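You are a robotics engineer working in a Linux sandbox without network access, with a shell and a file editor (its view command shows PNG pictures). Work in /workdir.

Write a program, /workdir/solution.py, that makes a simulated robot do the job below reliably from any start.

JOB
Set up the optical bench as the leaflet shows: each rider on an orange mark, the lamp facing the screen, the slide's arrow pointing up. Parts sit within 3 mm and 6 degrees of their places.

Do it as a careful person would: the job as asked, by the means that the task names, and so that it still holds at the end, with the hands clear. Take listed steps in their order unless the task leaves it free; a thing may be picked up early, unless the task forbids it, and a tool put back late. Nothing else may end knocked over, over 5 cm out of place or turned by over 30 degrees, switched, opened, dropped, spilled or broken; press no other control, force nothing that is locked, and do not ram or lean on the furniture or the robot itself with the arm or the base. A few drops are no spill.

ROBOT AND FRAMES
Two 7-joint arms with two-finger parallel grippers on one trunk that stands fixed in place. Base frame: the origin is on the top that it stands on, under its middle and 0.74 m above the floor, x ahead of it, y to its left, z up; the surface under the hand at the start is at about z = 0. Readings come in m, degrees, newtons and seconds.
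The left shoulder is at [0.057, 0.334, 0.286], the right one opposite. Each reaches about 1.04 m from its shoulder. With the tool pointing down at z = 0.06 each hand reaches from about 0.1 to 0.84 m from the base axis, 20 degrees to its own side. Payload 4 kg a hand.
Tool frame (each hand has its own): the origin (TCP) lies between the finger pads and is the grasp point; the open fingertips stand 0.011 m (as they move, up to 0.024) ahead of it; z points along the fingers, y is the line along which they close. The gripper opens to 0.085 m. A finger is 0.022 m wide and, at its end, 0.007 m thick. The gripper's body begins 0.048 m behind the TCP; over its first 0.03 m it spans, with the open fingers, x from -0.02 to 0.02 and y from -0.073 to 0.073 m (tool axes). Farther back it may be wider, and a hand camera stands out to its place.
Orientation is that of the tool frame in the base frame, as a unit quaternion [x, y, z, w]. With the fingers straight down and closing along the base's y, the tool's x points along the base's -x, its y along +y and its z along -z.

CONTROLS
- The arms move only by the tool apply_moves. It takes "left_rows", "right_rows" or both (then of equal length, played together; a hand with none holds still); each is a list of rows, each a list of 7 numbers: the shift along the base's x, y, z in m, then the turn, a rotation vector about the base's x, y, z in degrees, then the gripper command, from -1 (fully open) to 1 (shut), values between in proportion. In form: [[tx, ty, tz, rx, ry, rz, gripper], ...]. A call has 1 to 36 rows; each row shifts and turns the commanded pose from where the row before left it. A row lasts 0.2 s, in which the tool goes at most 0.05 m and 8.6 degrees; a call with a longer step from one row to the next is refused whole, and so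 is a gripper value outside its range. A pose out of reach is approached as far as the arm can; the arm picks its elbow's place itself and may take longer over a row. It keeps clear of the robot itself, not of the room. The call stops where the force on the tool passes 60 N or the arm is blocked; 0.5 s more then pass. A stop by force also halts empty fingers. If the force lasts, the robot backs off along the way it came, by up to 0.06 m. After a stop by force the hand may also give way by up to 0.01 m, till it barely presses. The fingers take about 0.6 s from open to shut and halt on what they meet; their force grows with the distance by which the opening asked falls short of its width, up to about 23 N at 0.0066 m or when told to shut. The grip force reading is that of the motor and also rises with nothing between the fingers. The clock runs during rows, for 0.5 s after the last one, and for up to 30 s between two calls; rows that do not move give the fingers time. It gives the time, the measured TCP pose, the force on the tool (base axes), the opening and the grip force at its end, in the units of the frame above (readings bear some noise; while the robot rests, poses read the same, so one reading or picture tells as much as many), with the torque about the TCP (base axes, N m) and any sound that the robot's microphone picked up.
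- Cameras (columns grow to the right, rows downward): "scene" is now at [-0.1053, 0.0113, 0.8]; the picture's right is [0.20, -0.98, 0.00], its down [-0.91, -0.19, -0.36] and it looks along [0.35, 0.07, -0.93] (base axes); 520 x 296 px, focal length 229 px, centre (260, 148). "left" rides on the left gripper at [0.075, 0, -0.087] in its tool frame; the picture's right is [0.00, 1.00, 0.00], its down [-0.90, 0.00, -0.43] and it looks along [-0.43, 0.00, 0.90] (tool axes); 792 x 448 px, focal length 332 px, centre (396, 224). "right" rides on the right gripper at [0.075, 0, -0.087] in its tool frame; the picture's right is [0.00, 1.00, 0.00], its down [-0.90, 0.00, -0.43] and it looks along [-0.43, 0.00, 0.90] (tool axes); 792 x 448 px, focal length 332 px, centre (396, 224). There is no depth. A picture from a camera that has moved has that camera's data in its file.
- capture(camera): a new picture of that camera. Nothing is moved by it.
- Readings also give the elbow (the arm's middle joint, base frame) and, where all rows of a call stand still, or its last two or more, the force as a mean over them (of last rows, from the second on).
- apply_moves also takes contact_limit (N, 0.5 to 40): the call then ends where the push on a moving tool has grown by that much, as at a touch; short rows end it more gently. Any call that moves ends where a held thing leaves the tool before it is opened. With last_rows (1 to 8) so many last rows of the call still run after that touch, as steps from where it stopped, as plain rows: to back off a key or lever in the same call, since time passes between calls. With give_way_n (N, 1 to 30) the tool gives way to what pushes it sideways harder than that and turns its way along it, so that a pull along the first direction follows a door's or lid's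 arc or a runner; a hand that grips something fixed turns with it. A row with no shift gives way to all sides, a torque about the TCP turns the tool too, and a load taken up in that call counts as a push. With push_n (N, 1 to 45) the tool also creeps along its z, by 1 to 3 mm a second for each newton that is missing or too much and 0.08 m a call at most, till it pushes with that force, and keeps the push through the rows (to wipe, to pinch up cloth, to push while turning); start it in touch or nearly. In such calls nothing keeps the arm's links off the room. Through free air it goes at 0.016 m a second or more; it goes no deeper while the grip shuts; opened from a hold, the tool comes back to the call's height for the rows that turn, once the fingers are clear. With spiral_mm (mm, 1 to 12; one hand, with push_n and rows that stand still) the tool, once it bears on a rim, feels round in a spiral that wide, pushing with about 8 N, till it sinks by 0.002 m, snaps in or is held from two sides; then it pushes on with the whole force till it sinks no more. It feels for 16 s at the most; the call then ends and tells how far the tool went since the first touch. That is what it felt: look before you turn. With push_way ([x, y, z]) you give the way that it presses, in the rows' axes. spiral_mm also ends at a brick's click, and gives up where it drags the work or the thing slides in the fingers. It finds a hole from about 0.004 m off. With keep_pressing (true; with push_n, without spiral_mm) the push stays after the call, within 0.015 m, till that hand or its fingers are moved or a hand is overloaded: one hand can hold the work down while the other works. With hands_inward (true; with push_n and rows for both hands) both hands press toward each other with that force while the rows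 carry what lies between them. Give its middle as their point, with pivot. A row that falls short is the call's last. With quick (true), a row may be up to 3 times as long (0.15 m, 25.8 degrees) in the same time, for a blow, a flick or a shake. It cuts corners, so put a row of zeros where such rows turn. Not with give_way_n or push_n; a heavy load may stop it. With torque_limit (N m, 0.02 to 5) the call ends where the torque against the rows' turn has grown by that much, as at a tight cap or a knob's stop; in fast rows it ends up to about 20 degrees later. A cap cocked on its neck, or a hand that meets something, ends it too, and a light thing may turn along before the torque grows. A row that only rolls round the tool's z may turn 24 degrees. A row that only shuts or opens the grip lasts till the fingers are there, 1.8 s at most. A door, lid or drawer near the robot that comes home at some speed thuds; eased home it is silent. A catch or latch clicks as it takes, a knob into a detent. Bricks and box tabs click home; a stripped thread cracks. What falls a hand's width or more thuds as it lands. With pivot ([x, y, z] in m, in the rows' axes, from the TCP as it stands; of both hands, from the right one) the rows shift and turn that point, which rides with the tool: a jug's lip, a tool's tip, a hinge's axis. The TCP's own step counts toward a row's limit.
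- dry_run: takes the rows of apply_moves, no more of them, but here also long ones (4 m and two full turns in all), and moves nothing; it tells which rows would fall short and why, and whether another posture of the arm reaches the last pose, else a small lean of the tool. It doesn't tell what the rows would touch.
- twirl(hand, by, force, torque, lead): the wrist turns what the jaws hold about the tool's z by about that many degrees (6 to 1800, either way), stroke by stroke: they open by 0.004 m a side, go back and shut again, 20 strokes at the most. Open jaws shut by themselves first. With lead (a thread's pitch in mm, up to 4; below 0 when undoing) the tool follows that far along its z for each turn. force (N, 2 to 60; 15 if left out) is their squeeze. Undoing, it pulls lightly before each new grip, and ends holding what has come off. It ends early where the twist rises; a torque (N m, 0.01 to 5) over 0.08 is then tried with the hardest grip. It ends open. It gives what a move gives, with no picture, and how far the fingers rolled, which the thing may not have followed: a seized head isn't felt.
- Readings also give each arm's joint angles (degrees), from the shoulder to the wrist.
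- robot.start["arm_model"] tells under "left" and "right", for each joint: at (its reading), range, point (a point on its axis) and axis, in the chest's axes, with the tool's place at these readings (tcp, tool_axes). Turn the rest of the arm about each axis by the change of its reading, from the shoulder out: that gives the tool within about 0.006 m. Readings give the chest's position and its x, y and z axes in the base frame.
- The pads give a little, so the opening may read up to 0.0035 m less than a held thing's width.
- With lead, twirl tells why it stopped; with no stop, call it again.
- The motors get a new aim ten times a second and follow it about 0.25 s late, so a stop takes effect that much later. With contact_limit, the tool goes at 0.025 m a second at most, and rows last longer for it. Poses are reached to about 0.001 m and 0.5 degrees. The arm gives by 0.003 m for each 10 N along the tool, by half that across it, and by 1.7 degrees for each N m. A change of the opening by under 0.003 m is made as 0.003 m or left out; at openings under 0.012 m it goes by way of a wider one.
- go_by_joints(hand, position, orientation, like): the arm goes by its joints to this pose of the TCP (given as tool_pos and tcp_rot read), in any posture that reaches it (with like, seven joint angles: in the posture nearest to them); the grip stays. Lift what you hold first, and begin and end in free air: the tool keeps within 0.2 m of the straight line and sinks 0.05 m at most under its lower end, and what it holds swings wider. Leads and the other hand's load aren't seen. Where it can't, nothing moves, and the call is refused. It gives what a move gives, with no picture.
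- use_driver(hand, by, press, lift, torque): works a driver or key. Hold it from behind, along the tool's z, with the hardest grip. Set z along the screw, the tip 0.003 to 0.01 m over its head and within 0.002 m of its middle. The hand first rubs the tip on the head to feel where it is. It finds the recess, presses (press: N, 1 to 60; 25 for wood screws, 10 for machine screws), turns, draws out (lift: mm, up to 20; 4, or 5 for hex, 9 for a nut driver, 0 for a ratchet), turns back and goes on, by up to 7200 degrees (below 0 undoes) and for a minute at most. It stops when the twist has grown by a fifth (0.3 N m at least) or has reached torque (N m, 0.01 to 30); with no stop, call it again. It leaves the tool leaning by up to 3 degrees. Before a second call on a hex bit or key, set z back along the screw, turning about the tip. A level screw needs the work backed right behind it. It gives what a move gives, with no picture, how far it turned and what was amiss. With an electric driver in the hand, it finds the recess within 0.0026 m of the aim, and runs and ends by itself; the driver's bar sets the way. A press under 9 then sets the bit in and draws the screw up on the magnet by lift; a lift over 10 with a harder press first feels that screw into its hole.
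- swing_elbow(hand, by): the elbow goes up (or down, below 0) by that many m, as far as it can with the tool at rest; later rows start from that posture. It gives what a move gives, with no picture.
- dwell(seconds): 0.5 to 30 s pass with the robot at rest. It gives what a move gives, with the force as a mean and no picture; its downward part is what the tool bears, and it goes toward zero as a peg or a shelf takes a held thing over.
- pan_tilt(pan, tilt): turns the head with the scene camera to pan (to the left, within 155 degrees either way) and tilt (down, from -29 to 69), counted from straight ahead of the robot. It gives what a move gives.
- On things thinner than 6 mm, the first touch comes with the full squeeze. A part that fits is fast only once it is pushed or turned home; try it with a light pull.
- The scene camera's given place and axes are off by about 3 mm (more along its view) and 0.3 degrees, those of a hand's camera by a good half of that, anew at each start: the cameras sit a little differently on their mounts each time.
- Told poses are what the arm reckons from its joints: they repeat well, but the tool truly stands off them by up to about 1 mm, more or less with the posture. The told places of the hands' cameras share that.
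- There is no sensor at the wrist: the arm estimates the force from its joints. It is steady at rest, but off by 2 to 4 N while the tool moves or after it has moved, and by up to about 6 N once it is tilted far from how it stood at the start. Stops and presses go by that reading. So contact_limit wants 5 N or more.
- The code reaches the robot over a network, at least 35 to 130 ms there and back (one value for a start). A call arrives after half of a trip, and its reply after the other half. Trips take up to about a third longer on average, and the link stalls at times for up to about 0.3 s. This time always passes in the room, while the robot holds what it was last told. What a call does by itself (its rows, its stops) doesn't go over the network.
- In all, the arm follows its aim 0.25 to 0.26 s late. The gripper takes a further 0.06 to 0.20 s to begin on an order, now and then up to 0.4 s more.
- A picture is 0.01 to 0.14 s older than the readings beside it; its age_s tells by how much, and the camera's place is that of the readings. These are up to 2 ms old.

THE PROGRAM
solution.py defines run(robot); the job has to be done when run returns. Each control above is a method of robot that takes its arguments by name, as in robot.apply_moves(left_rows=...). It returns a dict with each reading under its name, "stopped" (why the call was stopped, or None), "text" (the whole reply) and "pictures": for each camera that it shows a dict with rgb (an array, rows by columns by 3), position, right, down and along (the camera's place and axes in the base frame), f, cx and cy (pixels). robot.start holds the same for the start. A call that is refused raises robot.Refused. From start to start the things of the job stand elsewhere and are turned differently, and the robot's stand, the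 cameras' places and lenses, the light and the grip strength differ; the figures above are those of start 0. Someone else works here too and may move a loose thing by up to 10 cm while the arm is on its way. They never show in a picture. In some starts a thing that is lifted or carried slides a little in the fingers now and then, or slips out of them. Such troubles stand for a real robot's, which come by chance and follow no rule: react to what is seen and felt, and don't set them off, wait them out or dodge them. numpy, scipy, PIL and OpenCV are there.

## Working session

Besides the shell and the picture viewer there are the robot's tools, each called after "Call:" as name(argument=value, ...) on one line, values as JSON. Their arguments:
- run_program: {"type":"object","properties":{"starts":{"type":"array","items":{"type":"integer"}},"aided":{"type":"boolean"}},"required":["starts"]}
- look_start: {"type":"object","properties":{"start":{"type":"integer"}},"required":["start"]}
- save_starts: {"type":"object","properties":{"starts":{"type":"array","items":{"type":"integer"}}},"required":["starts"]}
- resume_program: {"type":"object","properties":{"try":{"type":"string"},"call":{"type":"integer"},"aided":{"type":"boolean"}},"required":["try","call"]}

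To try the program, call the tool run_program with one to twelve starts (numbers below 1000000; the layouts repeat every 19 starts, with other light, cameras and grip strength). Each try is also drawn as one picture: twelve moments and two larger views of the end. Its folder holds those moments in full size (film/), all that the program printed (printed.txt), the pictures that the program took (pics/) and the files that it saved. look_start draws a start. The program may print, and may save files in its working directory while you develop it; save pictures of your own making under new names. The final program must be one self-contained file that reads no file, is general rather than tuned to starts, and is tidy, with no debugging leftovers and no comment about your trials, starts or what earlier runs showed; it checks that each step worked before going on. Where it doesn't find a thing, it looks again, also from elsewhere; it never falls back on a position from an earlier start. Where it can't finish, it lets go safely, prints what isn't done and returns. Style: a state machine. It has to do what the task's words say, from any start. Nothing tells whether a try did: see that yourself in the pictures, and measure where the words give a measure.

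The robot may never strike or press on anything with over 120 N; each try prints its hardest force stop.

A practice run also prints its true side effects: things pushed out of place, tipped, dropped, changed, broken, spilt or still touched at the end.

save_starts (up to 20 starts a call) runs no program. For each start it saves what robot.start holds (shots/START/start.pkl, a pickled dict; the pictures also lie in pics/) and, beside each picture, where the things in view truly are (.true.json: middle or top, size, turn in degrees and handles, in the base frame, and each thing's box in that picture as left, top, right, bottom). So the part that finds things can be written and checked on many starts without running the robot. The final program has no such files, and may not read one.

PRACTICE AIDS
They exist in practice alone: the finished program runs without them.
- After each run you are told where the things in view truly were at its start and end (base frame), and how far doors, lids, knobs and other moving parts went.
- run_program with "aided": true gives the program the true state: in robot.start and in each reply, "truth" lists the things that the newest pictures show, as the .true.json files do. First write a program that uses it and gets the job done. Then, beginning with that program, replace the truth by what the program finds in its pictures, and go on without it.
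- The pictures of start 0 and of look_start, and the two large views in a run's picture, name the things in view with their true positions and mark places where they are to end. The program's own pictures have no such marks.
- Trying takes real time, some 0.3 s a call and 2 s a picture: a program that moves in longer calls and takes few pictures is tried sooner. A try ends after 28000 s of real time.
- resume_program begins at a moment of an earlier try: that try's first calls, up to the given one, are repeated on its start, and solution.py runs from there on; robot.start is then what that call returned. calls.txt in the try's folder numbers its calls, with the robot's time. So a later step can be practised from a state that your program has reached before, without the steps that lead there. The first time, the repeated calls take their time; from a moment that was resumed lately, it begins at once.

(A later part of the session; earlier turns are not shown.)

```bash
cd /workdir && cat src/d_finding.py src/g_bench.py
```

```text
# ---------------------------------------------------------------- finding things

PLAN_STEP = 3 * MM
HOLE_FLOOR = 4 * MM
SUPPORTS = ("board", "rail")
CLUTTER = {Paint.ORANGE: 0.07, Paint.BLUE: 0.53}
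ANY_TURNS = np.array([facing((0, 0, 0), way, (0.3, 0.5, 0.8))[:3, :3] @ spin(Z * angle * DEG)
                      for way in spread_directions(110) for angle in range(0, 360, 20)])
UPRIGHT_TURNS = spin(np.outer(np.arange(0, 360, 5) * DEG, Z))


def tally(views, points, paint, known, grown=1, least=1):
    votes = np.array([view.votes(points, paint, known, grown) for view in views])
    return votes.sum(0) / np.maximum(np.count_nonzero(votes, 0) + 0.5, least)


def plan_points(height):
    return lattice(*(np.arange(*WORK_AREA[:, k], PLAN_STEP) for k in (0, 1)), [height])[:, :, 0]


def sweep(views, known, probes, headings):
    """The upright pose at which the probes (paint, point in mm, weight) score best, and that score from 0 to 1."""
    plans = {(paint, height): tally(views, plan_points(height * MM), paint, known, 3).astype(np.float32)
             for paint, height in {(paint, point[2]) for paint, point, _ in probes}}
    best = (-np.inf, None)
    for heading in headings:
        total = 0
        for paint, point, weight in probes:
            plan, shift = plans[paint, point[2]], spin(Z * heading * DEG) @ point * MM / PLAN_STEP
            total = total + weight * cv2.warpAffine(plan, np.array([[1, 0, -shift[1]], [0, 1, -shift[0]]]), plan.shape[::-1])
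        total = cv2.GaussianBlur(total, (0, 0), 1)
        if total.max() > best[0]:
            cell = np.array(np.unravel_index(total.argmax(), total.shape))
            best = (total.max(), upright((*(WORK_AREA[0] + cell * PLAN_STEP), 0), heading))
    return best[1], best[0] / sum(abs(weight) for *_, weight in probes)


def drifts(views, point):
    return {view: freedom(pose(point), 1.0, 0.15) for view in views}


def find_leaflet(views):
    probes = [(Paint.MIXED, (z * 0.536, y, z), 1) for z in (8, 70, 140) for y in (-200, -100, 0, 100, 200)]
    probes += [(Paint.MIXED, (-6, y, 0), -1) for y in (-200, -100, 0, 100, 200)]
    probes += [(Paint.MIXED, (z * 0.536, y, z), -1.5) for z in (8, 70) for y in (-222, 222)]
    found, score = sweep(views, [], probes, range(-60, 61, 2))
    return Body("leaflet", leaflet_shape(), found) if score > 0.3 else None


def find_marks(views, known, rail):
    """Where the four orange marks are along the rail."""
    along = np.arange(-190, 190, 0.5)
    strips = lattice(along, [-33, -31, -29, -27, 27, 29, 31, 33], [24])[:, :, 0] * MM
    profile = np.maximum(tally(views, carry(rail.pose, strips), Paint.ORANGE, known) + 0.5, 0).mean(1)
    marks = []
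    for _ in range(4):
        near = np.abs(along - along[ndimage.uniform_filter1d(profile, 20).argmax()]) < 14
        if profile[near].max() < 0.3:
            return None
        marks.append(np.average(along[near], weights=profile[near]) * MM)
        profile[near] = 0
    return sorted(marks)


def find_rail(views, known):
    """The rail and its marks, or None."""
    probes = [(Paint.ORANGE, (x, y, 24), weight) for y in (-30, 30)
              for x, weight in ((-192, -0.4), (-170, 1), (-148, -0.4), (148, -0.4), (170, 1), (192, -0.4))]
    probes += [(Paint.RED, (-207, 0, 42), 1), (Paint.RED, (207, 0, 42), -0.5), (Paint.BLACK, (207, 0, 42), 0.5)]
    found, score = sweep(views, known, probes, np.arange(0, 360, 1.5))
    rail = Body("rail", rail_shape((-0.17, 0.17)), found)
    for _ in range(2):
        Fit({rail: FLAT_ON_TABLE.freedom(rail, 5)}, views, known, drifts(views, rail.middle)).run((6, 4, 3, 2))
        marks = find_marks(views, known, rail)
        if score < 0.35 or marks is None:
            return None
        rail.shape = rail_shape(marks)
    return rail, marks


def find_boards(views, known):
    rim = [(100 * side, y) for side in (-1, 1) for y in (-100, 0, 100)] + [(x, 130 * side) for side in (-1, 1) for x in (-70, 0, 70)]
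    probes = [(Paint.WOOD, (x * scale, y * scale, 22), weight) for x, y in rim for scale, weight in ((0.95, 1), (1.08, -0.7))]
    boards = []
    for _ in range(2):
        found, score = sweep(views, known + boards, probes, range(0, 180, 3))
        if score > 0.25:
            board = Body("board", board_shape(), found)
            Fit({board: FLAT_ON_TABLE.freedom(board, 8)}, views, known + boards, drifts(views, board.middle)).run()
            boards.append(board)
    return boards


def find_clutter(views, known):
    """Large coloured things that aren't part of the kit: cloth lies low, a stand's foot has a rod above it."""
    found = []
    for paint, height in CLUTTER.items():
        points = plan_points(0.015)
        patches, count = ndimage.label(ndimage.binary_opening(tally(views, points, paint, known) > 0.1, np.ones((11, 11))))
        for k in range(1, count + 1):
            outline = points[patches == k][:, :2]
            outline = cv2.approxPolyDP(cv2.convexHull(np.float32(outline / MM)), 4, True)[:, 0]
            found.append(Body("clutter", Shape([prism(outline, 2, (0, height / MM), Paint.MIXED)], 8 * MM), np.eye(4)))
    return found


def find_walls(views, known):
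    """Walls are taken to rise wherever the table top ends, ahead of the robot and to its right."""
    walls, outward = [], np.arange(0.5, 0.9, 0.004)
    for heading, across in ((0, np.arange(-0.55, 0.6, 0.01)), (-90, np.arange(0.1, 0.55, 0.01))):
        points, steps = carry(turn(Z, heading), lattice(outward, across, [0])[:, :, 0]), []
        for view in views:
            tone = np.log(sample(view.colour, view.project(points)[0]) + 6)
            tone[view.votes(points, Paint.WHITE, known) == 0] = np.nan
            steps.append(length(tone[4:] - tone[:-4]))
        steps = np.ma.masked_invalid(np.hstack(steps))
        edge = outward[2:-2][np.argmax(np.ma.median(steps, 1).filled(0) * ramp(steps.count(1), 10, 30))]
        walls.append(Body("wall", Shape([box((edge / MM, 1200), (-1000, 1000), (0, 1200), Paint.MIXED)]), turn(Z, heading)))
    return walls


def painted_spots(views, known, kind, around=None, reach=0.17):
    """Middles of the compact places where the views agree on the kind's paint, the fullest first."""
    step = 5 * MM
    low, high = WORK_AREA if around is None else np.clip([around[:2] - reach, around[:2] + reach], *WORK_AREA)
    points = lattice(np.arange(low[0], high[0], step), np.arange(low[1], high[1], step), np.arange(0.003, 0.1, step))
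    mass = np.maximum(tally(views, points, kind.paint, known, 3, 2.5) - 0.35, 0)
    heaps = ndimage.gaussian_filter(mass, 2, mode="constant")
    heaps -= 3 * ndimage.uniform_filter(heaps, (33, 33, 1), mode="nearest")
    points, heaps, mass = points[mass > 0], heaps[mass > 0], mass[mass > 0]
    while heaps.max(initial=0) > 0.004:
        spot = points[heaps.argmax()]
        done = length(points - spot) < 0.025
        for _ in range(3):
            near = length(points - spot) < kind.shape.radius + step
            spot = np.average(points[near], 0, mass[near])
        heaps[done | (length(points - spot) < kind.shape.radius + step)] = 0
        yield spot


def colour_match(body, guesses, views, known):
    """For each guess of the body's pose: the area (mm2 a view) that has the right paint, less that which hasn't."""
    directions, points, paints = body.shape.aspects
    total, count = np.zeros(len(guesses)), 0
    for view in views:
        placed = guesses if body.hand is None else view.tools[body.hand] @ guesses
        toward = np.einsum("kij,ki->kj", placed[:, :3, :3], view.camera[:3, 3] - carry(placed, [body.shape.middle])[:, 0])
        aspect = (toward @ directions.T).argmax(1)
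        world = carry(placed.astype(np.float32), points[aspect])
        count += view.inside(view.project(world[0, 0])[0])
        for paint in set(np.unique(paints[np.unique(aspect)])) - UNPAINTED:
            own = paints[aspect] == paint
            columns = own.any(0)
            total += np.sum(view.votes(world[:, columns], paint, known) * own[:, columns], 1) * 9
    return total / max(count, 1)


def floor_under(points, known, rim):
    """The height of the table, board or rail under each point, with the outlines widened by rim."""
    floor = np.zeros(points.shape[:-1])
    for body in (b for b in known if b.name in SUPPORTS):
        local = carry(inverse(body.pose), points)
        for high in (solid.corners.max(0) for solid in body.shape.solids[:2]):
            floor = np.maximum(floor, (np.abs(local[..., :2]) < high[:2] + rim).all(-1) * high[2])
    return floor


def unrest(shape, guesses, known):
    """How far each pose is from resting on the table, the rail, a board, or in a board's hole."""
    points = carry(guesses, shape.skin[::1 + len(shape.skin) // 200])
    floor = floor_under(points, known, -3 * MM)
    lowest = carry(guesses, shape.corners)[..., 2].min(1)
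    gap = np.abs(np.minimum((points[..., 2] - floor).min(1), lowest))
    in_hole = (Paint.METAL in shape.paints) & (guesses[:, 2, 2] > 0.99) & floor.any(1)
    return np.maximum(np.where(in_hole, np.minimum(gap, np.abs(lowest - HOLE_FLOOR)), gap) - 2.5 * MM, 0)


def climb(body, guesses, score, leeway, sizes):
    """Improves the best guesses by trial and error, and returns the body at the best one."""
    random = np.random.default_rng(0)
    guesses = guesses[np.argsort(-score(guesses))[:24]]
    for size in sizes:
        trials = leeway.nudged(body.shape, np.tile(guesses, (288 // len(guesses), 1, 1)), size, random)
        trials = np.concatenate([guesses, trials])
        scores = score(trials).reshape(-1, len(guesses))
        winners = scores.argmax(0) * len(guesses) + np.arange(len(guesses))
        guesses = trials[winners[np.argsort(-scores.max(0))[:max(2, len(guesses) * 2 // 3)]]]
    return body.at(guesses[0], body.hand)


@dataclass
class Sighting:
    """A fitted body, how well its edges and its paints bear it out (each up to 1), and how much of it showed."""
    body: Body
    support: float = 0
    match: float = 0
    shown: int = 0
    evidence: float = 0
    unrest: float = 0

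    @property
    def merit(self):
        return self.support + min(self.match, 2 * self.support) / 2 - min(self.unrest / MM, 12) / 30

    @property
    def absent(self):
        return self.shown > 25 and self.support < 0.3 and self.match < 0.05


def judge(body, result, views, known):
    area = 9 * np.count_nonzero(body.shape.aspects[2]) / len(body.shape.aspects[2])
    match = colour_match(body, body.pose[None], views, [other for other in known if other is not body])[0] / area
    return Sighting(body, result.support(body), match, result.shown(body), result.evidence(body) + 40 * match)


def settle(body, views, known, leeway, size, reaches=(6, 4, 3, 2, 2)):
    """A copy of the body, fitted to the edges near its pose. The last view sets the frame."""
    body, middle = body.at(body.pose, body.hand), carry(views[-1].placed(body), body.shape.middle)
    result = Fit({body: leeway.freedom(body, size)}, views, known, drifts(views[:-1], middle))
    return judge(body, result.run(reaches), views, known)


def about_middle(body, motion):
    return body.at(body.pose @ pose(body.shape.middle) @ motion @ pose(-body.shape.middle), body.hand)


def rolled(body):
    """Copies of a round part, turned either way about its round, which fits the edges at any such turn."""
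    return [body.at(body.pose @ BEAM @ turn(X, angle) @ inverse(BEAM), body.hand)
            for angle in (-20, -10, 10, 20) if KINDS[body.name].girth]


def rested(body, known):
    """The body, tipped onto the steadiest side of its hull that nearly faces down, and set on the floor."""
    sides = ConvexHull(body.shape.corners).equations
    normals = sides[:, :3] @ body.pose[:3, :3].T
    heights = -sides @ np.r_[body.shape.skin.mean(0), 1] + ramp(-normals[:, 2], 0.94, 0)
    axes = Rotation.align_vectors(-Z, normals[heights.argmin()])[0].as_matrix() @ body.pose[:3, :3]
    tipped = pose(body.middle - axes @ body.shape.middle, axes)
    corners = carry(tipped, body.shape.corners)
    return body.at(shifted(tipped, Z * np.max(floor_under(corners, known, -3 * MM) - corners[:, 2])))


def recognise(name, spot, views, known):
    """The likeliest pose of a part of this kind whose paint is seen at the spot."""
    kind = KINDS[name]
    body, shape = Body(name, kind.shape, np.eye(4)), kind.shape
    views = [v for v in views if v.inside(v.project(spot)[0], 10) and v.cast(v.robot, v.project([spot])[0])[3][0] < 0]
    views = sorted(views, key=lambda v: -length(v.camera[:3, 3] - spot))[-4:]
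    if len(views) < 2:
        return Sighting(body)
    heart = shape.aspects[1][shape.aspects[2] == kind.paint].mean(0)

    def score(guesses):
        return colour_match(body, guesses, views, known) - np.minimum(unrest(shape, guesses, known) / MM, 15) * 25

    standing = climb(body, poses(spot - UPRIGHT_TURNS @ heart, UPRIGHT_TURNS), score, STANDING, (6, 5, 3, 2, 1.5))
    lying = climb(body, poses(spot - ANY_TURNS @ heart, ANY_TURNS), score, ANYHOW, (5, 4, 3, 2, 1.5, 1))
    turns = [np.eye(4), *kind.lookalikes]
    standing = [settle(about_middle(standing, motion), views, known, STANDING, 5) for motion in turns if motion[2, 2] > 0.99]
    lying = [settle(about_middle(lying, motion), views, known, ANYHOW, 4) for motion in turns]
    resting = [settle(rested(start, known), views, known, RESTING, 2) for s in lying for start in [s.body, *rolled(s.body)]]
    for sighting in standing + resting + lying:
        sighting.unrest = unrest(shape, sighting.body.pose[None], known)[0]
    return max(standing + resting + lying, key=lambda s: s.merit - 0.08 * any(s is other for other in lying))


def find_parts(name, count, views, known, around=None):
    found = []
    for spot in itertools.islice(painted_spots(views, known, KINDS[name], around), count + 3):
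        sighting = recognise(name, spot, views, known + [s.body for s in found])
        if sighting.merit > 0.55:
            found.append(sighting)
        if sum(s.merit > 0.85 for s in found) >= count:
            break
    return sorted(found, key=lambda s: -s.merit)[:count]


def follow(body, views, known, leeway, convincing, steps=()):
    """The body fitted anew near its last pose or, unless its support there is convincing, where it fits clearly better.

    steps: shifts that it is likely to have made.
    """
    reaches = (9, 6, 4, 3, 2, 2)
    near = settle(body, views, known, leeway, 1.5, reaches)
    if near.support > convincing:
        return near
    random, copies = np.random.default_rng(1), np.tile(body.pose, (300, 1, 1))
    guesses = np.concatenate([leeway.nudged(body.shape, copies, size, random) for size in (3, 6, 12)])
    best = climb(body, guesses, lambda trials: colour_match(body, trials, views, known), leeway, (4, 3, 2, 1.5, 1))
    starts = [body, *(body.at(shifted(body.pose, step), body.hand) for step in steps)]
    starts += rolled(near.body) if leeway is not PINCHED else []
    starts += [about_middle(best, motion) for motion in [np.eye(4), *KINDS[body.name].lookalikes]]
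    far = [settle(start, views, known, leeway, 4, reaches) for start in starts]
    gains = [s.evidence - near.evidence - min(length(s.body.middle - body.middle) / MM, 25) / 3 for s in far]
    return far[np.argmax(gains)] if max(gains) > 5 else near


def squared(held, rolls):
    """The held part, turned about the TCP until its faces, or the axis of its round, lie along the pads."""
    closing = held.pose[1, :3]
    ideal = unit(closing * ((0, 1, 1) if rolls else np.abs(closing) == np.abs(closing).max()))
    return held.at(pose(axes=spin(np.cross(held.pose[:3, :3] @ ideal, Y))) @ held.pose, held.hand)


# ---------------------------------------------------------------- the bench

@dataclass(frozen=True)
class Step:
    """A part, the mark that it belongs over (counted from the rail's red end), and its rise above its seat."""
    name: str
    mark: int
    rise: float
    seat: "Step" = None

    def stack(self):
        """The steps that this one stands on, from the rail up, and itself."""
        return (self.seat.stack() if self.seat else []) + [self]

    def __str__(self):
        return f"{self.name} at mark {self.mark + 1}"


RIDERS = [Step("rider", mark, 28 * MM) for mark in range(4)]
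OPTICS = [Step(name, rider.mark, 50 * MM, rider) for name, rider in zip(("lamp", "frame", "lens", "clip"), RIDERS)]
STEPS = RIDERS + OPTICS + [Step("slide", 1, 20 * MM, OPTICS[1]), Step("screen", 3, 14 * MM, OPTICS[3])]
PLAINEST_FIRST = ("lamp", "frame", "lens", "clip", "screen", "rider", "slide")
PLAY = [((2, 0.3, 0.2), (0.15, 0.15, 0.7)), ((0.3, 0.3, 0.2), (0.3, 0.3, 2)), ((0.4, 0.5, 0.2), (0.5, 1, 0.7))]
UNSEEN = [Body("wall", Shape([prism([(460, 0), (600, 270), (900, 270), (900, 0)], 1, (-900, 900), Paint.MIXED),
                              box((635, 900), (-900, 900), (0, 1200), Paint.MIXED)]), np.eye(4))]


def heading(matrix):
    return np.arctan2(matrix[1, 0], matrix[0, 0]) / DEG


def levelled(body):
    return body.at(upright((*body.pose[:2, 3], 0), heading(body.pose)))


class Bench:
    """What is known of the things on the table."""

    def __init__(self):
        self.fixtures, self.rail, self.marks = UNSEEN, None, None
        self.seated, self.loose = {}, []

    def things(self, without=None):
        bodies = [*self.fixtures, self.rail, *self.seated.values(), *self.loose]
        return [body for body in bodies if body is not None and body is not without]

    def place(self, step):
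        """Where the part belongs, going by the rail alone."""
        return self.rail.pose @ pose((self.marks[step.mark], 0, sum(below.rise for below in step.stack())))

    def goal(self, step):
        """Where the part has to go to enter its seat as that stands now."""
        if step.seat is None:
            return self.place(step)
        seat = self.seated[step.seat].pose
        return upright(seat[:3, 3] + Z * step.rise, heading(seat if step.seat.seat else self.rail.pose))

    def seat(self, step):
        return self.seated[step.seat] if step.seat else self.rail

    def entry(self, step):
        """The frame in the mouth of the step's seat."""
        kind = KINDS[step.name]
        return self.goal(step) @ pose((0, 0, kind.shape.low[2] + kind.depth))

    def off_mark(self, step, part_pose):
        """How far along the rail the step's rider (the part itself, or the one under it) stands from its mark."""
        rider = self.seated[RIDERS[step.mark]].pose if step.seat else part_pose
        return (inverse(self.place(step)) @ rider)[0, 3]

    def missing(self, name):
        present = [body for body in [*self.seated.values(), *self.loose] if body.name == name]
        return sum(step.name == name for step in STEPS) - len(present)

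    def unseat(self, step):
        """Forgets the part, and whatever stands on it."""
        self.seated = {other: body for other, body in self.seated.items() if step not in other.stack()}

    def relabelled(self, body, step):
        """The body's pose, named so that it is the nearest to the step's place."""
        twins = [body.pose @ twin for twin in KINDS[body.name].relabellings()]
        return body.at(min(twins, key=lambda twin: angle_between(twin, self.place(step))))

    def sits(self, body, step, slack):
        """Whether the body stands in the step's seat."""
        error = inverse(self.goal(step)) @ self.relabelled(body, step).pose
        allowed = np.array([6 if step.seat is None else 3, 3.5, 2]) * MM + slack
        return (np.abs(error[:3, 3]) < allowed).all() and angle_between(error, np.eye(4)) < 6

    def stack_freedoms(self, steps, frame):
        """The rail's and the stacked parts' Freedoms, each riding on the one below, with the play between them."""
        free = {self.rail: freedom(frame, (2, 2, 1.5), (0.1, 0.1, 0.3))}
        for step, play in zip(steps, PLAY):
            free[self.seated[step]] = freedom(frame, *play, list(free.values())[-1])
        return free

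    def restack(self):
        """Levels the rail, and sets each seated part squarely on its seat."""
        self.rail.pose = upright(self.rail.pose[:3, 3], heading(self.rail.pose))
        for step in (step for step in STEPS if step in self.seated):
            body, ideal = self.seated[step], self.goal(step)
            along = (inverse(ideal) @ body.pose)[0, 3] * (step.seat is None)
            body.pose = upright(carry(ideal, X * along), heading(body.pose if step.seat else ideal))

    def take_stock(self, views):
        """Finds everything afresh in these views. False if the rail isn't among it."""
        leaflet = find_leaflet(views)
        fixtures = [leaflet] if leaflet else [body for body in self.fixtures if body.name == "leaflet"]
        fixtures += find_clutter(views, fixtures + list(self.seated.values()))
        if not self.locate_rail(views, fixtures):
            return False
        fixtures += [levelled(board) for board in find_boards(views, [*fixtures, self.rail])]
        self.fixtures, self.loose = fixtures + find_walls(views, [*fixtures, self.rail]), []
        for step in STEPS:
            if step in self.seated:
                sighting = settle(self.seated[step], views, self.things(self.seated[step]), STANDING, 3)
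                if sighting.absent or (sighting.merit > 0.8 and not self.sits(sighting.body, step, 4 * MM)):
                    self.unseat(step)
        for name in (name for name in PLAINEST_FIRST if self.missing(name)):
            self.loose += [sighting.body for sighting in find_parts(name, self.missing(name), views, self.things())]
        for step in STEPS:
            for body in [body for body in self.loose if body.name == step.name]:
                if step not in self.seated and step.seat in (None, *self.seated) and self.sits(body, step, 1.5 * MM):
                    self.loose.remove(body)
                    self.seated[step] = self.relabelled(body, step)
        self.restack()
        return True

    def locate_rail(self, views, known):
        known = known + list(self.seated.values())
        if self.rail is not None:
            trial = self.rail.at(self.rail.pose)
            result = Fit({trial: FLAT_ON_TABLE.freedom(trial, 4)}, views, known, drifts(views, trial.middle)).run()
            if result.support(trial) > 0.4:
                self.rail = levelled(trial)
                return True
        found = find_rail(views, known)
        if found is not None:
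            self.rail, self.marks, self.seated = levelled(found[0]), found[1], {}
        return found is not None

    def disturbed(self, views):
        """Whether the views show that a loose part is no longer where it was."""
        return any(settle(body, views, self.things(body), RESTING, 4, (8, 4, 2)).absent for body in self.loose)
```

```bash
cd /workdir && cat src/e_planning.py src/f_rig.py
```

```text
# ---------------------------------------------------------------- planning

TRAVEL_FLOOR = 0.105
TRAVEL_MARGIN = 0.025
BACK_OFF = 0.045
DOWNWARD = turn(Y, 180)
CAMERA_PLACE = np.array([0.075, 0, -0.087])
REST = {hand: pose((0.17, 0.46 * SIDE[hand], 0.40)) @ DOWNWARD for hand in HANDS}


def clearance(points, obstacles, radius=0.0, floor=0.0):
    """The least distance of each row of points, or of balls round them, from the obstacles and a level floor."""
    least = points[..., 2].min(-1) - floor
    flat = points.reshape(-1, 3)
    middle, half = (flat.max(0) + flat.min(0)) / 2, (flat.max(0) - flat.min(0)) / 2
    for body in obstacles:
        local, axes = carry(inverse(body.pose), middle), np.abs(body.pose[:3, :3])
        if np.max(np.maximum(body.shape.low - local, local - body.shape.high) - half @ axes) < 0.03 + radius:
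            least = np.minimum(least, body.distance(points, 0.03 + radius).min(-1))
    return least - radius


def arm_clearance(hand, joints, obstacles):
    elbows, wrists, tools = arm_at(hand, joints)
    limbs = [(shoulder(hand), elbows, (0.6, 0.8)), (elbows, wrists, (0, 0.2, 0.4, 0.6, 0.8)),
             (wrists, tools[:, :3, 3], (0, 0.18, 0.36))]
    balls = np.stack([start + (end - start) * share for start, end, shares in limbs for share in shares], 1)
    return clearance(balls, obstacles, LIMB_RADIUS)


def best_postures(hand, tools, obstacles, joints_now):
    """One easy posture that serves for all of these tool poses: its joint angles at each, and its cost."""
    joints = np.array([postures(hand, tool) for tool in tools])
    room = joint_room(joints).min(0)
    usable = (room[:, [0, 1, 2, 4, 5, 6]].min(1) > 9) & (room[:, 3] > 2.5)
    usable &= np.abs(np.diff(joints, axis=0)).max((0, 2), initial=0) < 45
    costs = np.tile(SWIVELS, 4) ** 2 * 0.5 + np.sum(ramp(room, 25, 5) ** 2, 1) * 0.6
    costs += length(joints[0] - joints_now) / 350
    for k in sorted(np.nonzero(usable)[0], key=lambda k: costs[k])[:8]:
        if arm_clearance(hand, joints[:, k], obstacles).min() > 0.015:
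            return joints[:, k], costs[k]
    return None, np.inf


def lean(tool):
    """How far the fingers point away from straight down, in degrees."""
    return np.arccos(np.clip(-tool[2, 2], -1, 1)) / DEG


def lean_cost(tool):
    return (lean(tool) / 60) ** 2


def seating_cost(tool):
    """Leaning costs, and so does a camera that hangs too low to look down on the seat."""
    return lean_cost(tool) + 2 * ramp(tool[2, :3] @ CAMERA_PLACE, 0.03, -0.02)


def backed(tool, distance):
    return tool @ pose((0, 0, -distance))


def bite(shape, tool, width):
    """How deep the part's faces lie within the outline of both pads."""
    points = carry(inverse(tool), np.vstack([shape.edge_points[0], shape.skin]))
    across, behind = np.abs(points[:, 0]), finger_advance(width) - points[:, 2]
    depth = np.minimum.reduce([11 * MM - across, behind, 37 * MM - behind, (behind - across + 8.5 * MM) * 0.7])
    return min(np.max(depth[np.abs(points[:, 1] * side - width / 2) < 0.7 * MM], initial=0) for side in (-1, 1))


@dataclass(eq=False)
class Grasp:
    """The tool's pose in a part's frame, the part's width there, and a cost."""
    tool: np.ndarray
    width: float
    cost: float


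@lru_cache(maxsize=None)
def grasps(name):
    kind, found = KINDS[name], []
    for point, axis, width, cost in kind.pinches:
        frame, width = facing(np.array(point) * MM, np.cross(axis, X if abs(axis[0]) < 0.5 else Y), axis), width * MM
        for angle, roll in itertools.product(range(0, 360, 15), (0, 180)):
            for depth in (12 * MM, 6 * MM):
                tool = frame @ turn(Y, angle) @ turn(Z, roll) @ pose((0, 0, depth - finger_advance(width)))
                opened = carry(tool, hand_points(min(width + 8 * MM, OPEN)))
                if kind.shape.distance(opened).min() > 1.5 * MM:
                    found.append(Grasp(tool, width, cost + 0.2 * (depth < 10 * MM)))
    return found


@dataclass(eq=False)
class Visit:
    """How one hand comes to a part and leaves it: open by way of hover and above, shut by way of raised."""
    hand: str
    tool: np.ndarray
    width: float
    opening: float
    hover: np.ndarray
    above: np.ndarray
    raised: np.ndarray
    joints: np.ndarray = None
    cost: float = 0.0

    def poses(self):
        return [self.above, self.hover, self.tool, self.raised]


def open_hand_room(tool, width, part, obstacles, margin):
    """The widest useful opening at which the hand reaches the tool pose, and how near it passes other things."""
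    path = np.array([backed(tool, distance) for distance in (0, 0.008, 0.018, 0.03, BACK_OFF)])
    for gap in (10 * MM, 6.5 * MM, 4 * MM):
        opening = min(width + 2 * gap, OPEN)
        points = carry(path, hand_points(opening))
        least = clearance(points, obstacles, floor=-1).min()
        if least > margin + (gap > 5 * MM) * MM and part.distance(points).min() > 1.5 * MM:
            return opening, least, gap
    return None, 0, 0


def plan_visit(hand, part, tool, width, obstacles, joints_now, margin):
    """A Visit to the part with the tool at this pose, or None if something is in the way or out of reach."""
    shut, hover = hand_points(width), backed(tool, BACK_OFF)
    low = min(carry(part.pose, part.shape.corners)[:, 2].min(), carry(tool, shut)[:, 2].min())
    rise = max(TRAVEL_FLOOR - low, KINDS[part.name].depth + 0.035)
    above = shifted(hover, Z * max(TRAVEL_FLOOR - carry(hover, shut)[:, 2].min(), 0.03))
    visit = Visit(hand, tool, width, OPEN, hover, above, shifted(tool, Z * rise))
    if not (joint_room(postures(hand, tool)).min(1) > 2.5).any() or carry(tool, shut)[:, 2].min() < 0:
        return None
    things = [body for body in obstacles if body.name not in SUPPORTS]
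    supports = [body for body in obstacles if body.name in SUPPORTS]
    visit.opening, least, gap = open_hand_room(tool, width, part, things, margin)
    if visit.opening is None:
        return None
    opened, lifts = hand_points(visit.opening), np.arange(0, rise, 0.012)
    upward = np.array([between(hover, above, share) for share in (0.25, 0.5, 0.75, 1)])
    touching = np.vstack([carry(tool, shut), carry(tool, opened), carry(backed(tool, 0.015), opened), carry(hover, opened)])
    least = min(least, clearance(carry(tool, shut) + lifts[:, None, None] * Z, things, floor=-1).min(),
                clearance(carry(upward, opened), obstacles + [part]).min())
    if least < margin or clearance(touching, supports) < 0.2 * MM:
        return None
    if clearance(carry(part.pose, part.shape.skin) + lifts[3:, None, None] * Z, things).min() < 0:
        return None
    if min(clearance(carry(visit.raised, shut), things), clearance(carry(above, opened), things)) < 3 * margin:
        return None
    visit.joints, cost = best_postures(hand, visit.poses(), obstacles, joints_now)
    visit.cost = cost + 1.5 * ramp(least, 0.014, 0) ** 2 + (10 * MM - gap) * 80
    return None if visit.joints is None else visit


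def clear_of_floor(tool, width, obstacles):
    """The tool pose, slid up along the pads as far as it takes for the fingers to stay above the floor."""
    tips = [hand_points(opening) for opening in (width, min(width + 8 * MM, OPEN))]
    tips = carry(tool, np.vstack([points[points[:, 2] > -0.01] for points in tips]))
    upward = Z - tool[:3, 1] * tool[2, 1]
    lack = np.max(floor_under(tips, obstacles, 0) - tips[:, 2]) + 1.0 * MM
    return shifted(tool, upward * max(0, lack) / max(upward[2], 0.1))


def takings(parts, obstacles):
    """The part, tool pose, width and cost of each grasp that bites well enough on the parts as they lie."""
    for part in parts:
        for grasp in grasps(part.name):
            tool = part.pose @ grasp.tool
            if lean(tool) < 92:
                tool = clear_of_floor(tool, grasp.width, obstacles)
                depth = bite(part.shape, inverse(part.pose) @ tool, grasp.width)
                if depth > 1.3 * MM:
                    yield part, tool, grasp.width, grasp.cost + lean_cost(tool) + 3 * ramp(depth, 6 * MM, 1 * MM)


def cheapest(options, extra, enough=20):
    """Tries (least cost, option) pairs until enough have worked out; extra(option) is a further cost and a result, or None.

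    Returns the result whose cost in all is lowest, and that cost.
    """
    best, lowest = None, np.inf
    for cost, option in sorted(options, key=lambda pair: pair[0]):
        if cost > lowest - 0.35 or not enough:
            break
        result = extra(option)
        enough -= result is not None
        if result is not None and cost + result[0] < lowest:
            best, lowest = result[1], cost + result[0]
    return best, lowest


class Planner:
    """Plans for one step of the job, among the things as they are known now."""

    def __init__(self, things, goal, joints, shunned):
        self.things, self.goal, self.joints, self.shunned = things, goal, joints, shunned

    def grudge(self, hand, tool, within=0.02):
        """A cost for tool poses like those at which this hand has already failed."""
        return 2 * sum(side == hand and angle_between(tool, other) < 35 and apart(tool, other) < within
                       for side, other in self.shunned)

    def obstacles(self, hand, without=None):
        resting = rest_posture(OTHER[hand])
        other = arm_bodies(OTHER[hand], resting, REST[OTHER[hand]]) + [Body("hand", hand_at(OPEN), REST[OTHER[hand]])]
        return [body for body in self.things if body is not without] + KEEP_OUT + other

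    def placings(self, held):
        """The ways to name the held part's pose that serve alike, each with the tool pose that seats it."""
        for twin in KINDS[held.name].relabellings():
            tool = self.goal @ inverse(held.pose @ twin)
            if lean(tool) < 97:
                yield held.at(held.pose @ twin, held.hand), tool

    def placing(self, held, width, margin, joints=None, without=None):
        """The cost, the held part and the Visit of the best way to seat it, or None."""
        joints, obstacles = self.joints[held.hand] if joints is None else joints, self.obstacles(held.hand, without)
        ways = [(body, plan_visit(held.hand, body.at(self.goal), tool, width, obstacles, joints, margin))
                for body, tool in self.placings(held)]
        ways = [(visit.cost + seating_cost(visit.tool) + self.grudge(held.hand, visit.tool), body, visit)
                for body, visit in ways if visit]
        return min(ways, key=lambda way: way[0], default=None)

    def picking(self, parts, margin):
        """The part to take and the Visit to it; straight to its seat if that can be, else by way of the other hand."""
        def visit(hand, part, tool, width):
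            found = plan_visit(hand, part, tool, width, self.obstacles(hand, part), self.joints[hand], margin)
            return found, part.at(inverse(tool) @ part.pose, hand)

        def direct(option):
            found, held = visit(*option[:4])
            seating = found and self.placing(held, found.width, margin, found.joints[-1], option[1])
            return (found.cost + seating[0] - option[4], (option[1], found)) if seating else None

        def passed_on(option):
            found, held = visit(*option[:4])
            meeting = found and self.hand_over(held, found.width, margin, option[1])
            return (found.cost, (option[1], found)) if meeting else None

        options = []
        for part, tool, width, cost in takings(parts, self.things):
            seating = min((seating_cost(t) for _, t in self.placings(part.at(inverse(tool) @ part.pose))), default=np.inf)
            options += [(cost + self.grudge(hand, tool), (hand, part, tool, width, seating)) for hand in HANDS]
        best, cost = cheapest([(cost + o[4], o) for cost, o in options if cost + o[4] < 12], direct)
        if cost > 8:
            other, other_cost = cheapest(options, passed_on, 2)
            best = other if other_cost + 4 < cost else best
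        return best

    def laying(self, held, width):
        """The Visit that lays the held part as flat as can be on a free spot of the table, or None."""
        obstacles, options = self.obstacles(held.hand), []
        for yaw, pitch in itertools.product(range(0, 360, 45), range(-75, 76, 15)):
            tool = turn(Z, yaw) @ turn(Y, pitch) @ DOWNWARD
            corners = carry(tool @ held.pose, held.shape.corners)
            low = min(corners[:, 2].min(), carry(tool, hand_points(width))[:, 2].min() - MM)
            fall = carry(tool, held.middle)[2] - low
            for x, y in itertools.product(np.arange(0.15, 0.5, 0.05), np.arange(-0.5, 0.55, 0.05)):
                step = np.array([x, y, -low])
                cost = fall * 100 + lean_cost(tool) + abs(x - 0.3) * 3 + self.grudge(held.hand, shifted(tool, step), 0.08)
                options.append((cost, (shifted(tool, step), corners + step)))

        def visit(option):
            tool, corners = option
            found = clearance(corners, obstacles, floor=-1) > 0.025 and plan_visit(
                held.hand, held.at(tool @ held.pose), tool, width, obstacles, self.joints[held.hand], 3 * MM)
            return (0, found) if found else None

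        return cheapest(options, visit)[0]

    def hand_over(self, held, width, margin, without=None):
        """The giver's tool pose and joint angles, and the taker's Visit, for a grip that lets the taker seat the part."""
        taker, own = OTHER[held.hand], []
        for opening, back in itertools.product((width, min(width + 0.014, OPEN)), (0, 0.02, BACK_OFF)):
            own.append(Body("hand", hand_at(opening), pose((0, 0, -back * (opening > width)))))

        def meeting(grasp):
            tool = held.pose @ grasp.tool
            opening, least, _ = open_hand_room(tool, grasp.width, held, own, margin + 1.5 * MM)
            taken = held.at(inverse(grasp.tool), taker)
            seating = opening and self.placing(taken, grasp.width, margin, None, without)
            found = seating and self.meeting_place(held, width, tool, grasp.width, opening, without)
            return (found[0] + seating[2].cost + ramp(least, 0.012, 0), found[1]) if found else None

        options = [(grasp.cost + seating_cost(tool), grasp) for grasp in grasps(held.name)
                   for _, tool in self.placings(held.at(inverse(grasp.tool)))]
        return cheapest(options, meeting, 4)[0]

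    def meeting_place(self, held, width, relative, taken_width, opening, without):
        giver, taker = held.hand, OTHER[held.hand]
        things = [body for body in self.things if body is not without] + KEEP_OUT
        pair = facing(held.middle, relative[:3, 2] - Z, relative[:3, 2] + Z + 0.01 * X)
        level = facing((0, 0, 0), Y * SIDE[giver], -Z)

        def arms(place):
            given = place @ inverse(pair)
            tool = given @ relative
            visit = Visit(taker, tool, taken_width, opening, backed(tool, BACK_OFF), backed(tool, 2 * BACK_OFF), tool)
            own, own_cost = best_postures(giver, [given, backed(given, 0.07)], things, self.joints[giver])
            if own is None:
                return None
            arm = arm_bodies(giver, own[0], given)
            visit.joints, cost = best_postures(taker, visit.poses(), things + arm, self.joints[taker])
            points = [carry(given, hand_points(width)), carry(visit.above, hand_points(opening)), carry(tool, hand_points(opening))]
            if visit.joints is None or clearance(np.vstack(points), things, floor=TRAVEL_FLOOR) < TRAVEL_MARGIN:
                return None
            return own_cost + cost, (own_cost + cost, (given, own[0], visit))

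        places = [(abs(pitch) / 60 + abs(yaw) / 60 + abs(y) * 3 + z + 1, pose((x, y, z)) @ turn(Z, yaw) @ turn(Y, pitch) @ level)
                  for x, y, z in itertools.product((0.28, 0.36), (0, -0.12, 0.12), (0.22, 0.32))
                  for pitch in range(-120, 121, 30) for yaw in (0, -30, 30)]
        return cheapest(places, arms, 5)[0]


@lru_cache(maxsize=None)
def rest_posture(hand):
    return best_postures(hand, [REST[hand]], [], np.array([0, 20, 0, 90, 0, 70, 140]))[0][0]


def viewpoints(hand, target, mount, obstacles, joints_now):
    """The cost, tool pose and joint angles of ways for the hand's camera to look at the target, the cheapest first."""
    found, points = [], hand_points(OPEN)[::3]
    for bearing, height in itertools.product(range(0, 360, 20), (22, 36, 50)):
        way, choices = spin(Z * bearing * DEG) @ spin(-Y * height * DEG) @ X, []
        for distance, roll in itertools.product((0.17, 0.21, 0.26, 0.33), (1, -1)):
            tool = facing(target + way * distance, -way, Z * roll) @ turn(X, -7) @ inverse(mount)
            if (joint_room(postures(hand, tool)).min(1) > 2.5).any():
                if clearance(carry(tool, points), obstacles, floor=TRAVEL_FLOOR - TRAVEL_MARGIN) > TRAVEL_MARGIN:
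                    joints, cost = best_postures(hand, [tool], obstacles, joints_now)
                    choices += [] if joints is None else [(cost + 6 * distance, tool, joints[0])]
        found += sorted(choices, key=lambda choice: choice[0])[:1]
    return sorted(found, key=lambda choice: choice[0])


def bow(places):
    """How far a path strays from the straight one."""
    return length(places - np.linspace(places[0], places[-1], len(places))).max()


def plan_route(hand, joints, tool, goal_joints, load, obstacles, trail, attempt):
    """Postures, the last being the goal, between which the arm can swing its joints straight; or None.

    load: points of the hand and what it holds, in the tool frame. trail: postures that the arm came by.
    attempt: each one tries other stops.
    """
    offset = tool[:3, 3] - arm_at(hand, joints)[2][0, :3, 3]

    def room(rows, offsets):
        tools = arm_at(hand, rows)[2]
        tools[:, :3, 3] += offsets
        least = clearance(carry(tools, load), obstacles, floor=TRAVEL_FLOOR - TRAVEL_MARGIN)
        return np.minimum(least, arm_clearance(hand, rows, obstacles)), tools[:, :3, 3]

    @lru_cache(maxsize=None)
    def free(first, second):
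        shares = np.linspace(0, 1, 3 + int(np.abs(stops[second] - stops[first]).max() / 2.5))[:, None]
        least, places = room(stops[first] + (stops[second] - stops[first]) * shares, (1 - shares) * offset * (first == 0))
        needed = np.full(len(least), TRAVEL_MARGIN)
        for end in [0] * (first == 0) + [-1] * (second == 1):
            needed = np.minimum(needed, least[end] - 2 * MM + 0.15 * length(places - places[end]))
        return (least >= needed).all() and bow(places) < 0.25

    stops, random = [joints, goal_joints, rest_posture(hand), *trail], np.random.default_rng(attempt)
    if free(0, 1):
        return [goal_joints]
    hub = np.array([0.3, 0.2 * SIDE[hand], 0.33])
    for share, pull, scatter in itertools.product((0, 0.25, 0.5, 0.75, 1), (0, 0.4, 0.9), (0, 0.05, 0.1)):
        blend = joints + (goal_joints - joints) * share + random.normal(size=7) * scatter * attempt * 80
        passed = arm_at(hand, blend)[2][0]
        step = (hub - passed[:3, 3]) * pull + Z * (0.05 + scatter) + random.normal(size=3) * (scatter, scatter, 0)
        choices = postures(hand, shifted(passed, step))
        stops.append(choices[length(choices - blend).argmin()])
    stops[2:] = [stop for stop in stops[2:] if joint_room(stop).min() > 6 and room(stop, 0)[0][0] > TRAVEL_MARGIN]
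    spans = length(np.array(stops)[:, None] - np.array(stops)) ** 1.15 + 40
    spans[0, 1] = np.inf
    for _ in range(300):
        spent, before = csgraph.dijkstra(np.where(np.isinf(spans), 0, spans), indices=0, return_predecessors=True)
        if np.isinf(spent[1]):
            break
        path = [1]
        while path[0] != 0:
            path.insert(0, int(before[path[0]]))
        blocked = next((leg for leg in zip(path, path[1:]) if not free(*leg)), None)
        if blocked is None:
            return [stops[k] for k in path[1:]]
        spans[blocked] = np.inf
    return None


# ---------------------------------------------------------------- the robot

class Setback(Exception):
    """Something didn't go as planned."""


def camera_pose(picture):
    axes = np.array([picture["right"], picture["down"], picture["along"]]).T
    return pose(picture["position"], Rotation.from_matrix(axes).as_matrix())


class Rig:
    """The arms, the grippers and the hands' cameras.

    aim: each arm's commanded pose, in the terms of its readings.
    offset: from a reading to the tool's pose as its camera's place tells it, which is what the pictures go by.
    emptied: whether the robot has felt a thing leave the fingers since they were last worked.
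    """

    def __init__(self, robot):
        self.robot, self.reading = robot, robot.start
        self.aim = {hand: self.read(hand) for hand in HANDS}
        self.offset = dict.fromkeys(HANDS, np.eye(4))
        self.command = dict.fromkeys(HANDS, -1.0)
        self.trail = {hand: [] for hand in HANDS}
        self.emptied = dict.fromkeys(HANDS, False)
        self.first_pictures = {hand: robot.start["pictures"][hand] for hand in HANDS}
        self.told_mount = {hand: inverse(self.read(hand)) @ camera_pose(self.first_pictures[hand]) for hand in HANDS}
        self.mount, self.table_colour = dict(self.told_mount), {}

    def read(self, hand):
        return pose(self.reading[hand + "_tool_pos"], Rotation.from_quat(self.reading[hand + "_tcp_rot"]).as_matrix())

    def tool(self, hand):
        return self.read(hand) @ self.offset[hand]

    def joints(self, hand):
        return np.array(self.reading[hand + "_joint angles"], float)

    def width(self, hand):
        return float(np.clip(self.reading[hand + "_width"], 0, OPEN))

    def arm(self, hand):
        tool = self.tool(hand)
        return arm_bodies(hand, self.joints(hand), tool) + [Body("hand", hand_at(self.width(hand)), tool)]

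    def arrived(self, hand, goal, reply):
        """Takes in the reply to a move; a move that was stopped leaves the commanded pose on its line."""
        self.reading, start = reply, self.aim[hand]
        self.emptied[hand] |= "left the tool" in (reply["stopped"] or "")
        reached, line = self.read(hand), goal[:3, 3] - start[:3, 3]
        share = np.clip((reached[:3, 3] - start[:3, 3]) @ line / (line @ line + 1e-12), 0, 1) if reply["stopped"] else 1
        aim = between(start, goal, share)
        close = apart(reached, aim) < 5 * MM and angle_between(reached, aim) < 3
        self.aim[hand] = between(aim, reached, 0.15 if close else 1)
        return close and not reply["stopped"]

    def feel(self, hand, goal, step=0.012, limit=None):
        """Moves straight, by about this step a row; with a limit (N), no farther than to a touch. True if it got there."""
        aim = goal @ inverse(self.offset[hand])
        shift, twist = aim[:3, 3] - self.aim[hand][:3, 3], spin_of(aim @ inverse(self.aim[hand])) / DEG
        count = int(np.clip(np.ceil(max(length(shift) / step, length(twist) / 4)), 1, 34))
        shares = np.r_[0.5, np.ones(count - 1), 0.5, 0] / count
        rows = [[*(shift * share).tolist(), *(twist * share).tolist(), self.command[hand]] for share in shares]
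        guard, emptied = {"contact_limit": limit} if limit else {}, self.emptied[hand]
        there = self.arrived(hand, aim, self.robot.apply_moves(**{hand + "_rows": rows}, **guard))
        return there if self.emptied[hand] == emptied else self.feel(hand, goal, step, limit)

    def move(self, hand, goal, step=0.012, limit=None):
        if not self.feel(hand, goal, step, limit):
            raise Setback(f"the {hand} hand stopped short: {self.reading['stopped'] or 'out of reach'}")

    def grip(self, hand, *widths):
        """Takes the fingers to each of the openings in turn."""
        commands = [float(np.clip(1 - 2 * width / OPEN, -1, 1)) for width in widths]
        if commands != [self.command[hand]]:
            self.command[hand], self.emptied[hand] = commands[-1], False
            self.reading = self.robot.apply_moves(**{hand + "_rows": [[0] * 6 + [command] for command in commands]})

    def swing(self, hand, goal, joints, halvings=4):
        """Turns the joints evenly to these angles, in halves where the robot might not keep to that path in one go."""
        path = np.linspace(self.joints(hand), joints, 9)
        tools = arm_at(hand, path)[2]
        heights = tools[:, 2, 3]
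        if not halvings or (bow(tools[:, :3, 3]) < 0.14 and heights.min() > heights[[0, -1]].min() - 0.025):
            with contextlib.suppress(self.robot.Refused):
                reply = self.robot.go_by_joints(hand=hand, position=goal[:3, 3].tolist(), like=joints.tolist(),
                                                orientation=Rotation.from_matrix(goal[:3, :3]).as_quat().tolist())
                if not self.arrived(hand, goal, reply) and (reply["stopped"] or apart(self.read(hand), goal) > 0.02):
                    raise Setback(f"the {hand} arm stopped on its way: {reply['stopped']}")
                return
        if not halvings:
            raise Setback(f"the {hand} arm finds no way there")
        self.swing(hand, tools[4], path[4], halvings - 1)
        self.swing(hand, goal, joints, halvings - 1)

    def travel(self, hand, goal, joints, obstacles, held=None):
        """Takes the hand through free air to the goal, in about this posture."""
        if apart(self.tool(hand), goal) < 5 * MM and np.abs(self.joints(hand) - joints).max() < 15:
            return
        load = hand_points(self.width(hand))[::2]
        if held is not None:
            load = np.vstack([load, carry(held.pose, held.shape.skin[::2])])
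        obstacles = [*obstacles, *TRUNK, *self.arm(OTHER[hand])]
        routes = (plan_route(hand, self.joints(hand), self.tool(hand), joints, load, obstacles, self.trail[hand], attempt)
                  for attempt in range(5))
        route = next(filter(None, routes), None)
        if route is None:
            raise Setback(f"no free way for the {hand} arm")
        self.trail[hand] = [*self.trail[hand], self.joints(hand), *route[:-1]][-6:]
        for stop in route[:-1]:
            self.swing(hand, arm_at(hand, stop)[2][0], stop)
        self.swing(hand, goal, joints)

    def eye(self, hand, tools, joints, kind=Eye, picture=None):
        """The hand's camera with the tools at these poses and the other arm at these joint angles."""
        robot = [Body("hand", hand_at(self.width(side)), np.eye(4), side) for side in HANDS]
        robot += arm_bodies(OTHER[hand], joints, tools[OTHER[hand]]) + TRUNK
        return kind(picture or self.first_pictures[hand], tools[hand] @ self.mount[hand], tools, robot)

    def look(self, *hands):
        pictures = {hand: self.robot.capture(camera=hand)["pictures"][hand] for hand in hands}
        for hand in hands:
            self.offset[hand] = inverse(self.read(hand)) @ camera_pose(pictures[hand]) @ inverse(self.told_mount[hand])
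        tools = {hand: self.tool(hand) for hand in HANDS}
        views = [self.eye(hand, tools, self.joints(OTHER[hand]), View, pictures[hand]) for hand in hands]
        return [view.balance(self.table_colour[hand]) if hand in self.table_colour else view
                for hand, view in zip(hands, views)]

    def calibrate(self, hand, views):
        """Learns the camera's colour cast and its place on the hand from its first views of the table."""
        self.table_colour[hand] = np.median([view.table_colour() for view in views], 0)
        for view in views:
            view.balance(self.table_colour[hand])
        self.mount[hand] = camera_mount(views, hand, self.told_mount[hand])
        for view in views:
            view.camera = view.tools[hand] @ self.mount[hand]
```

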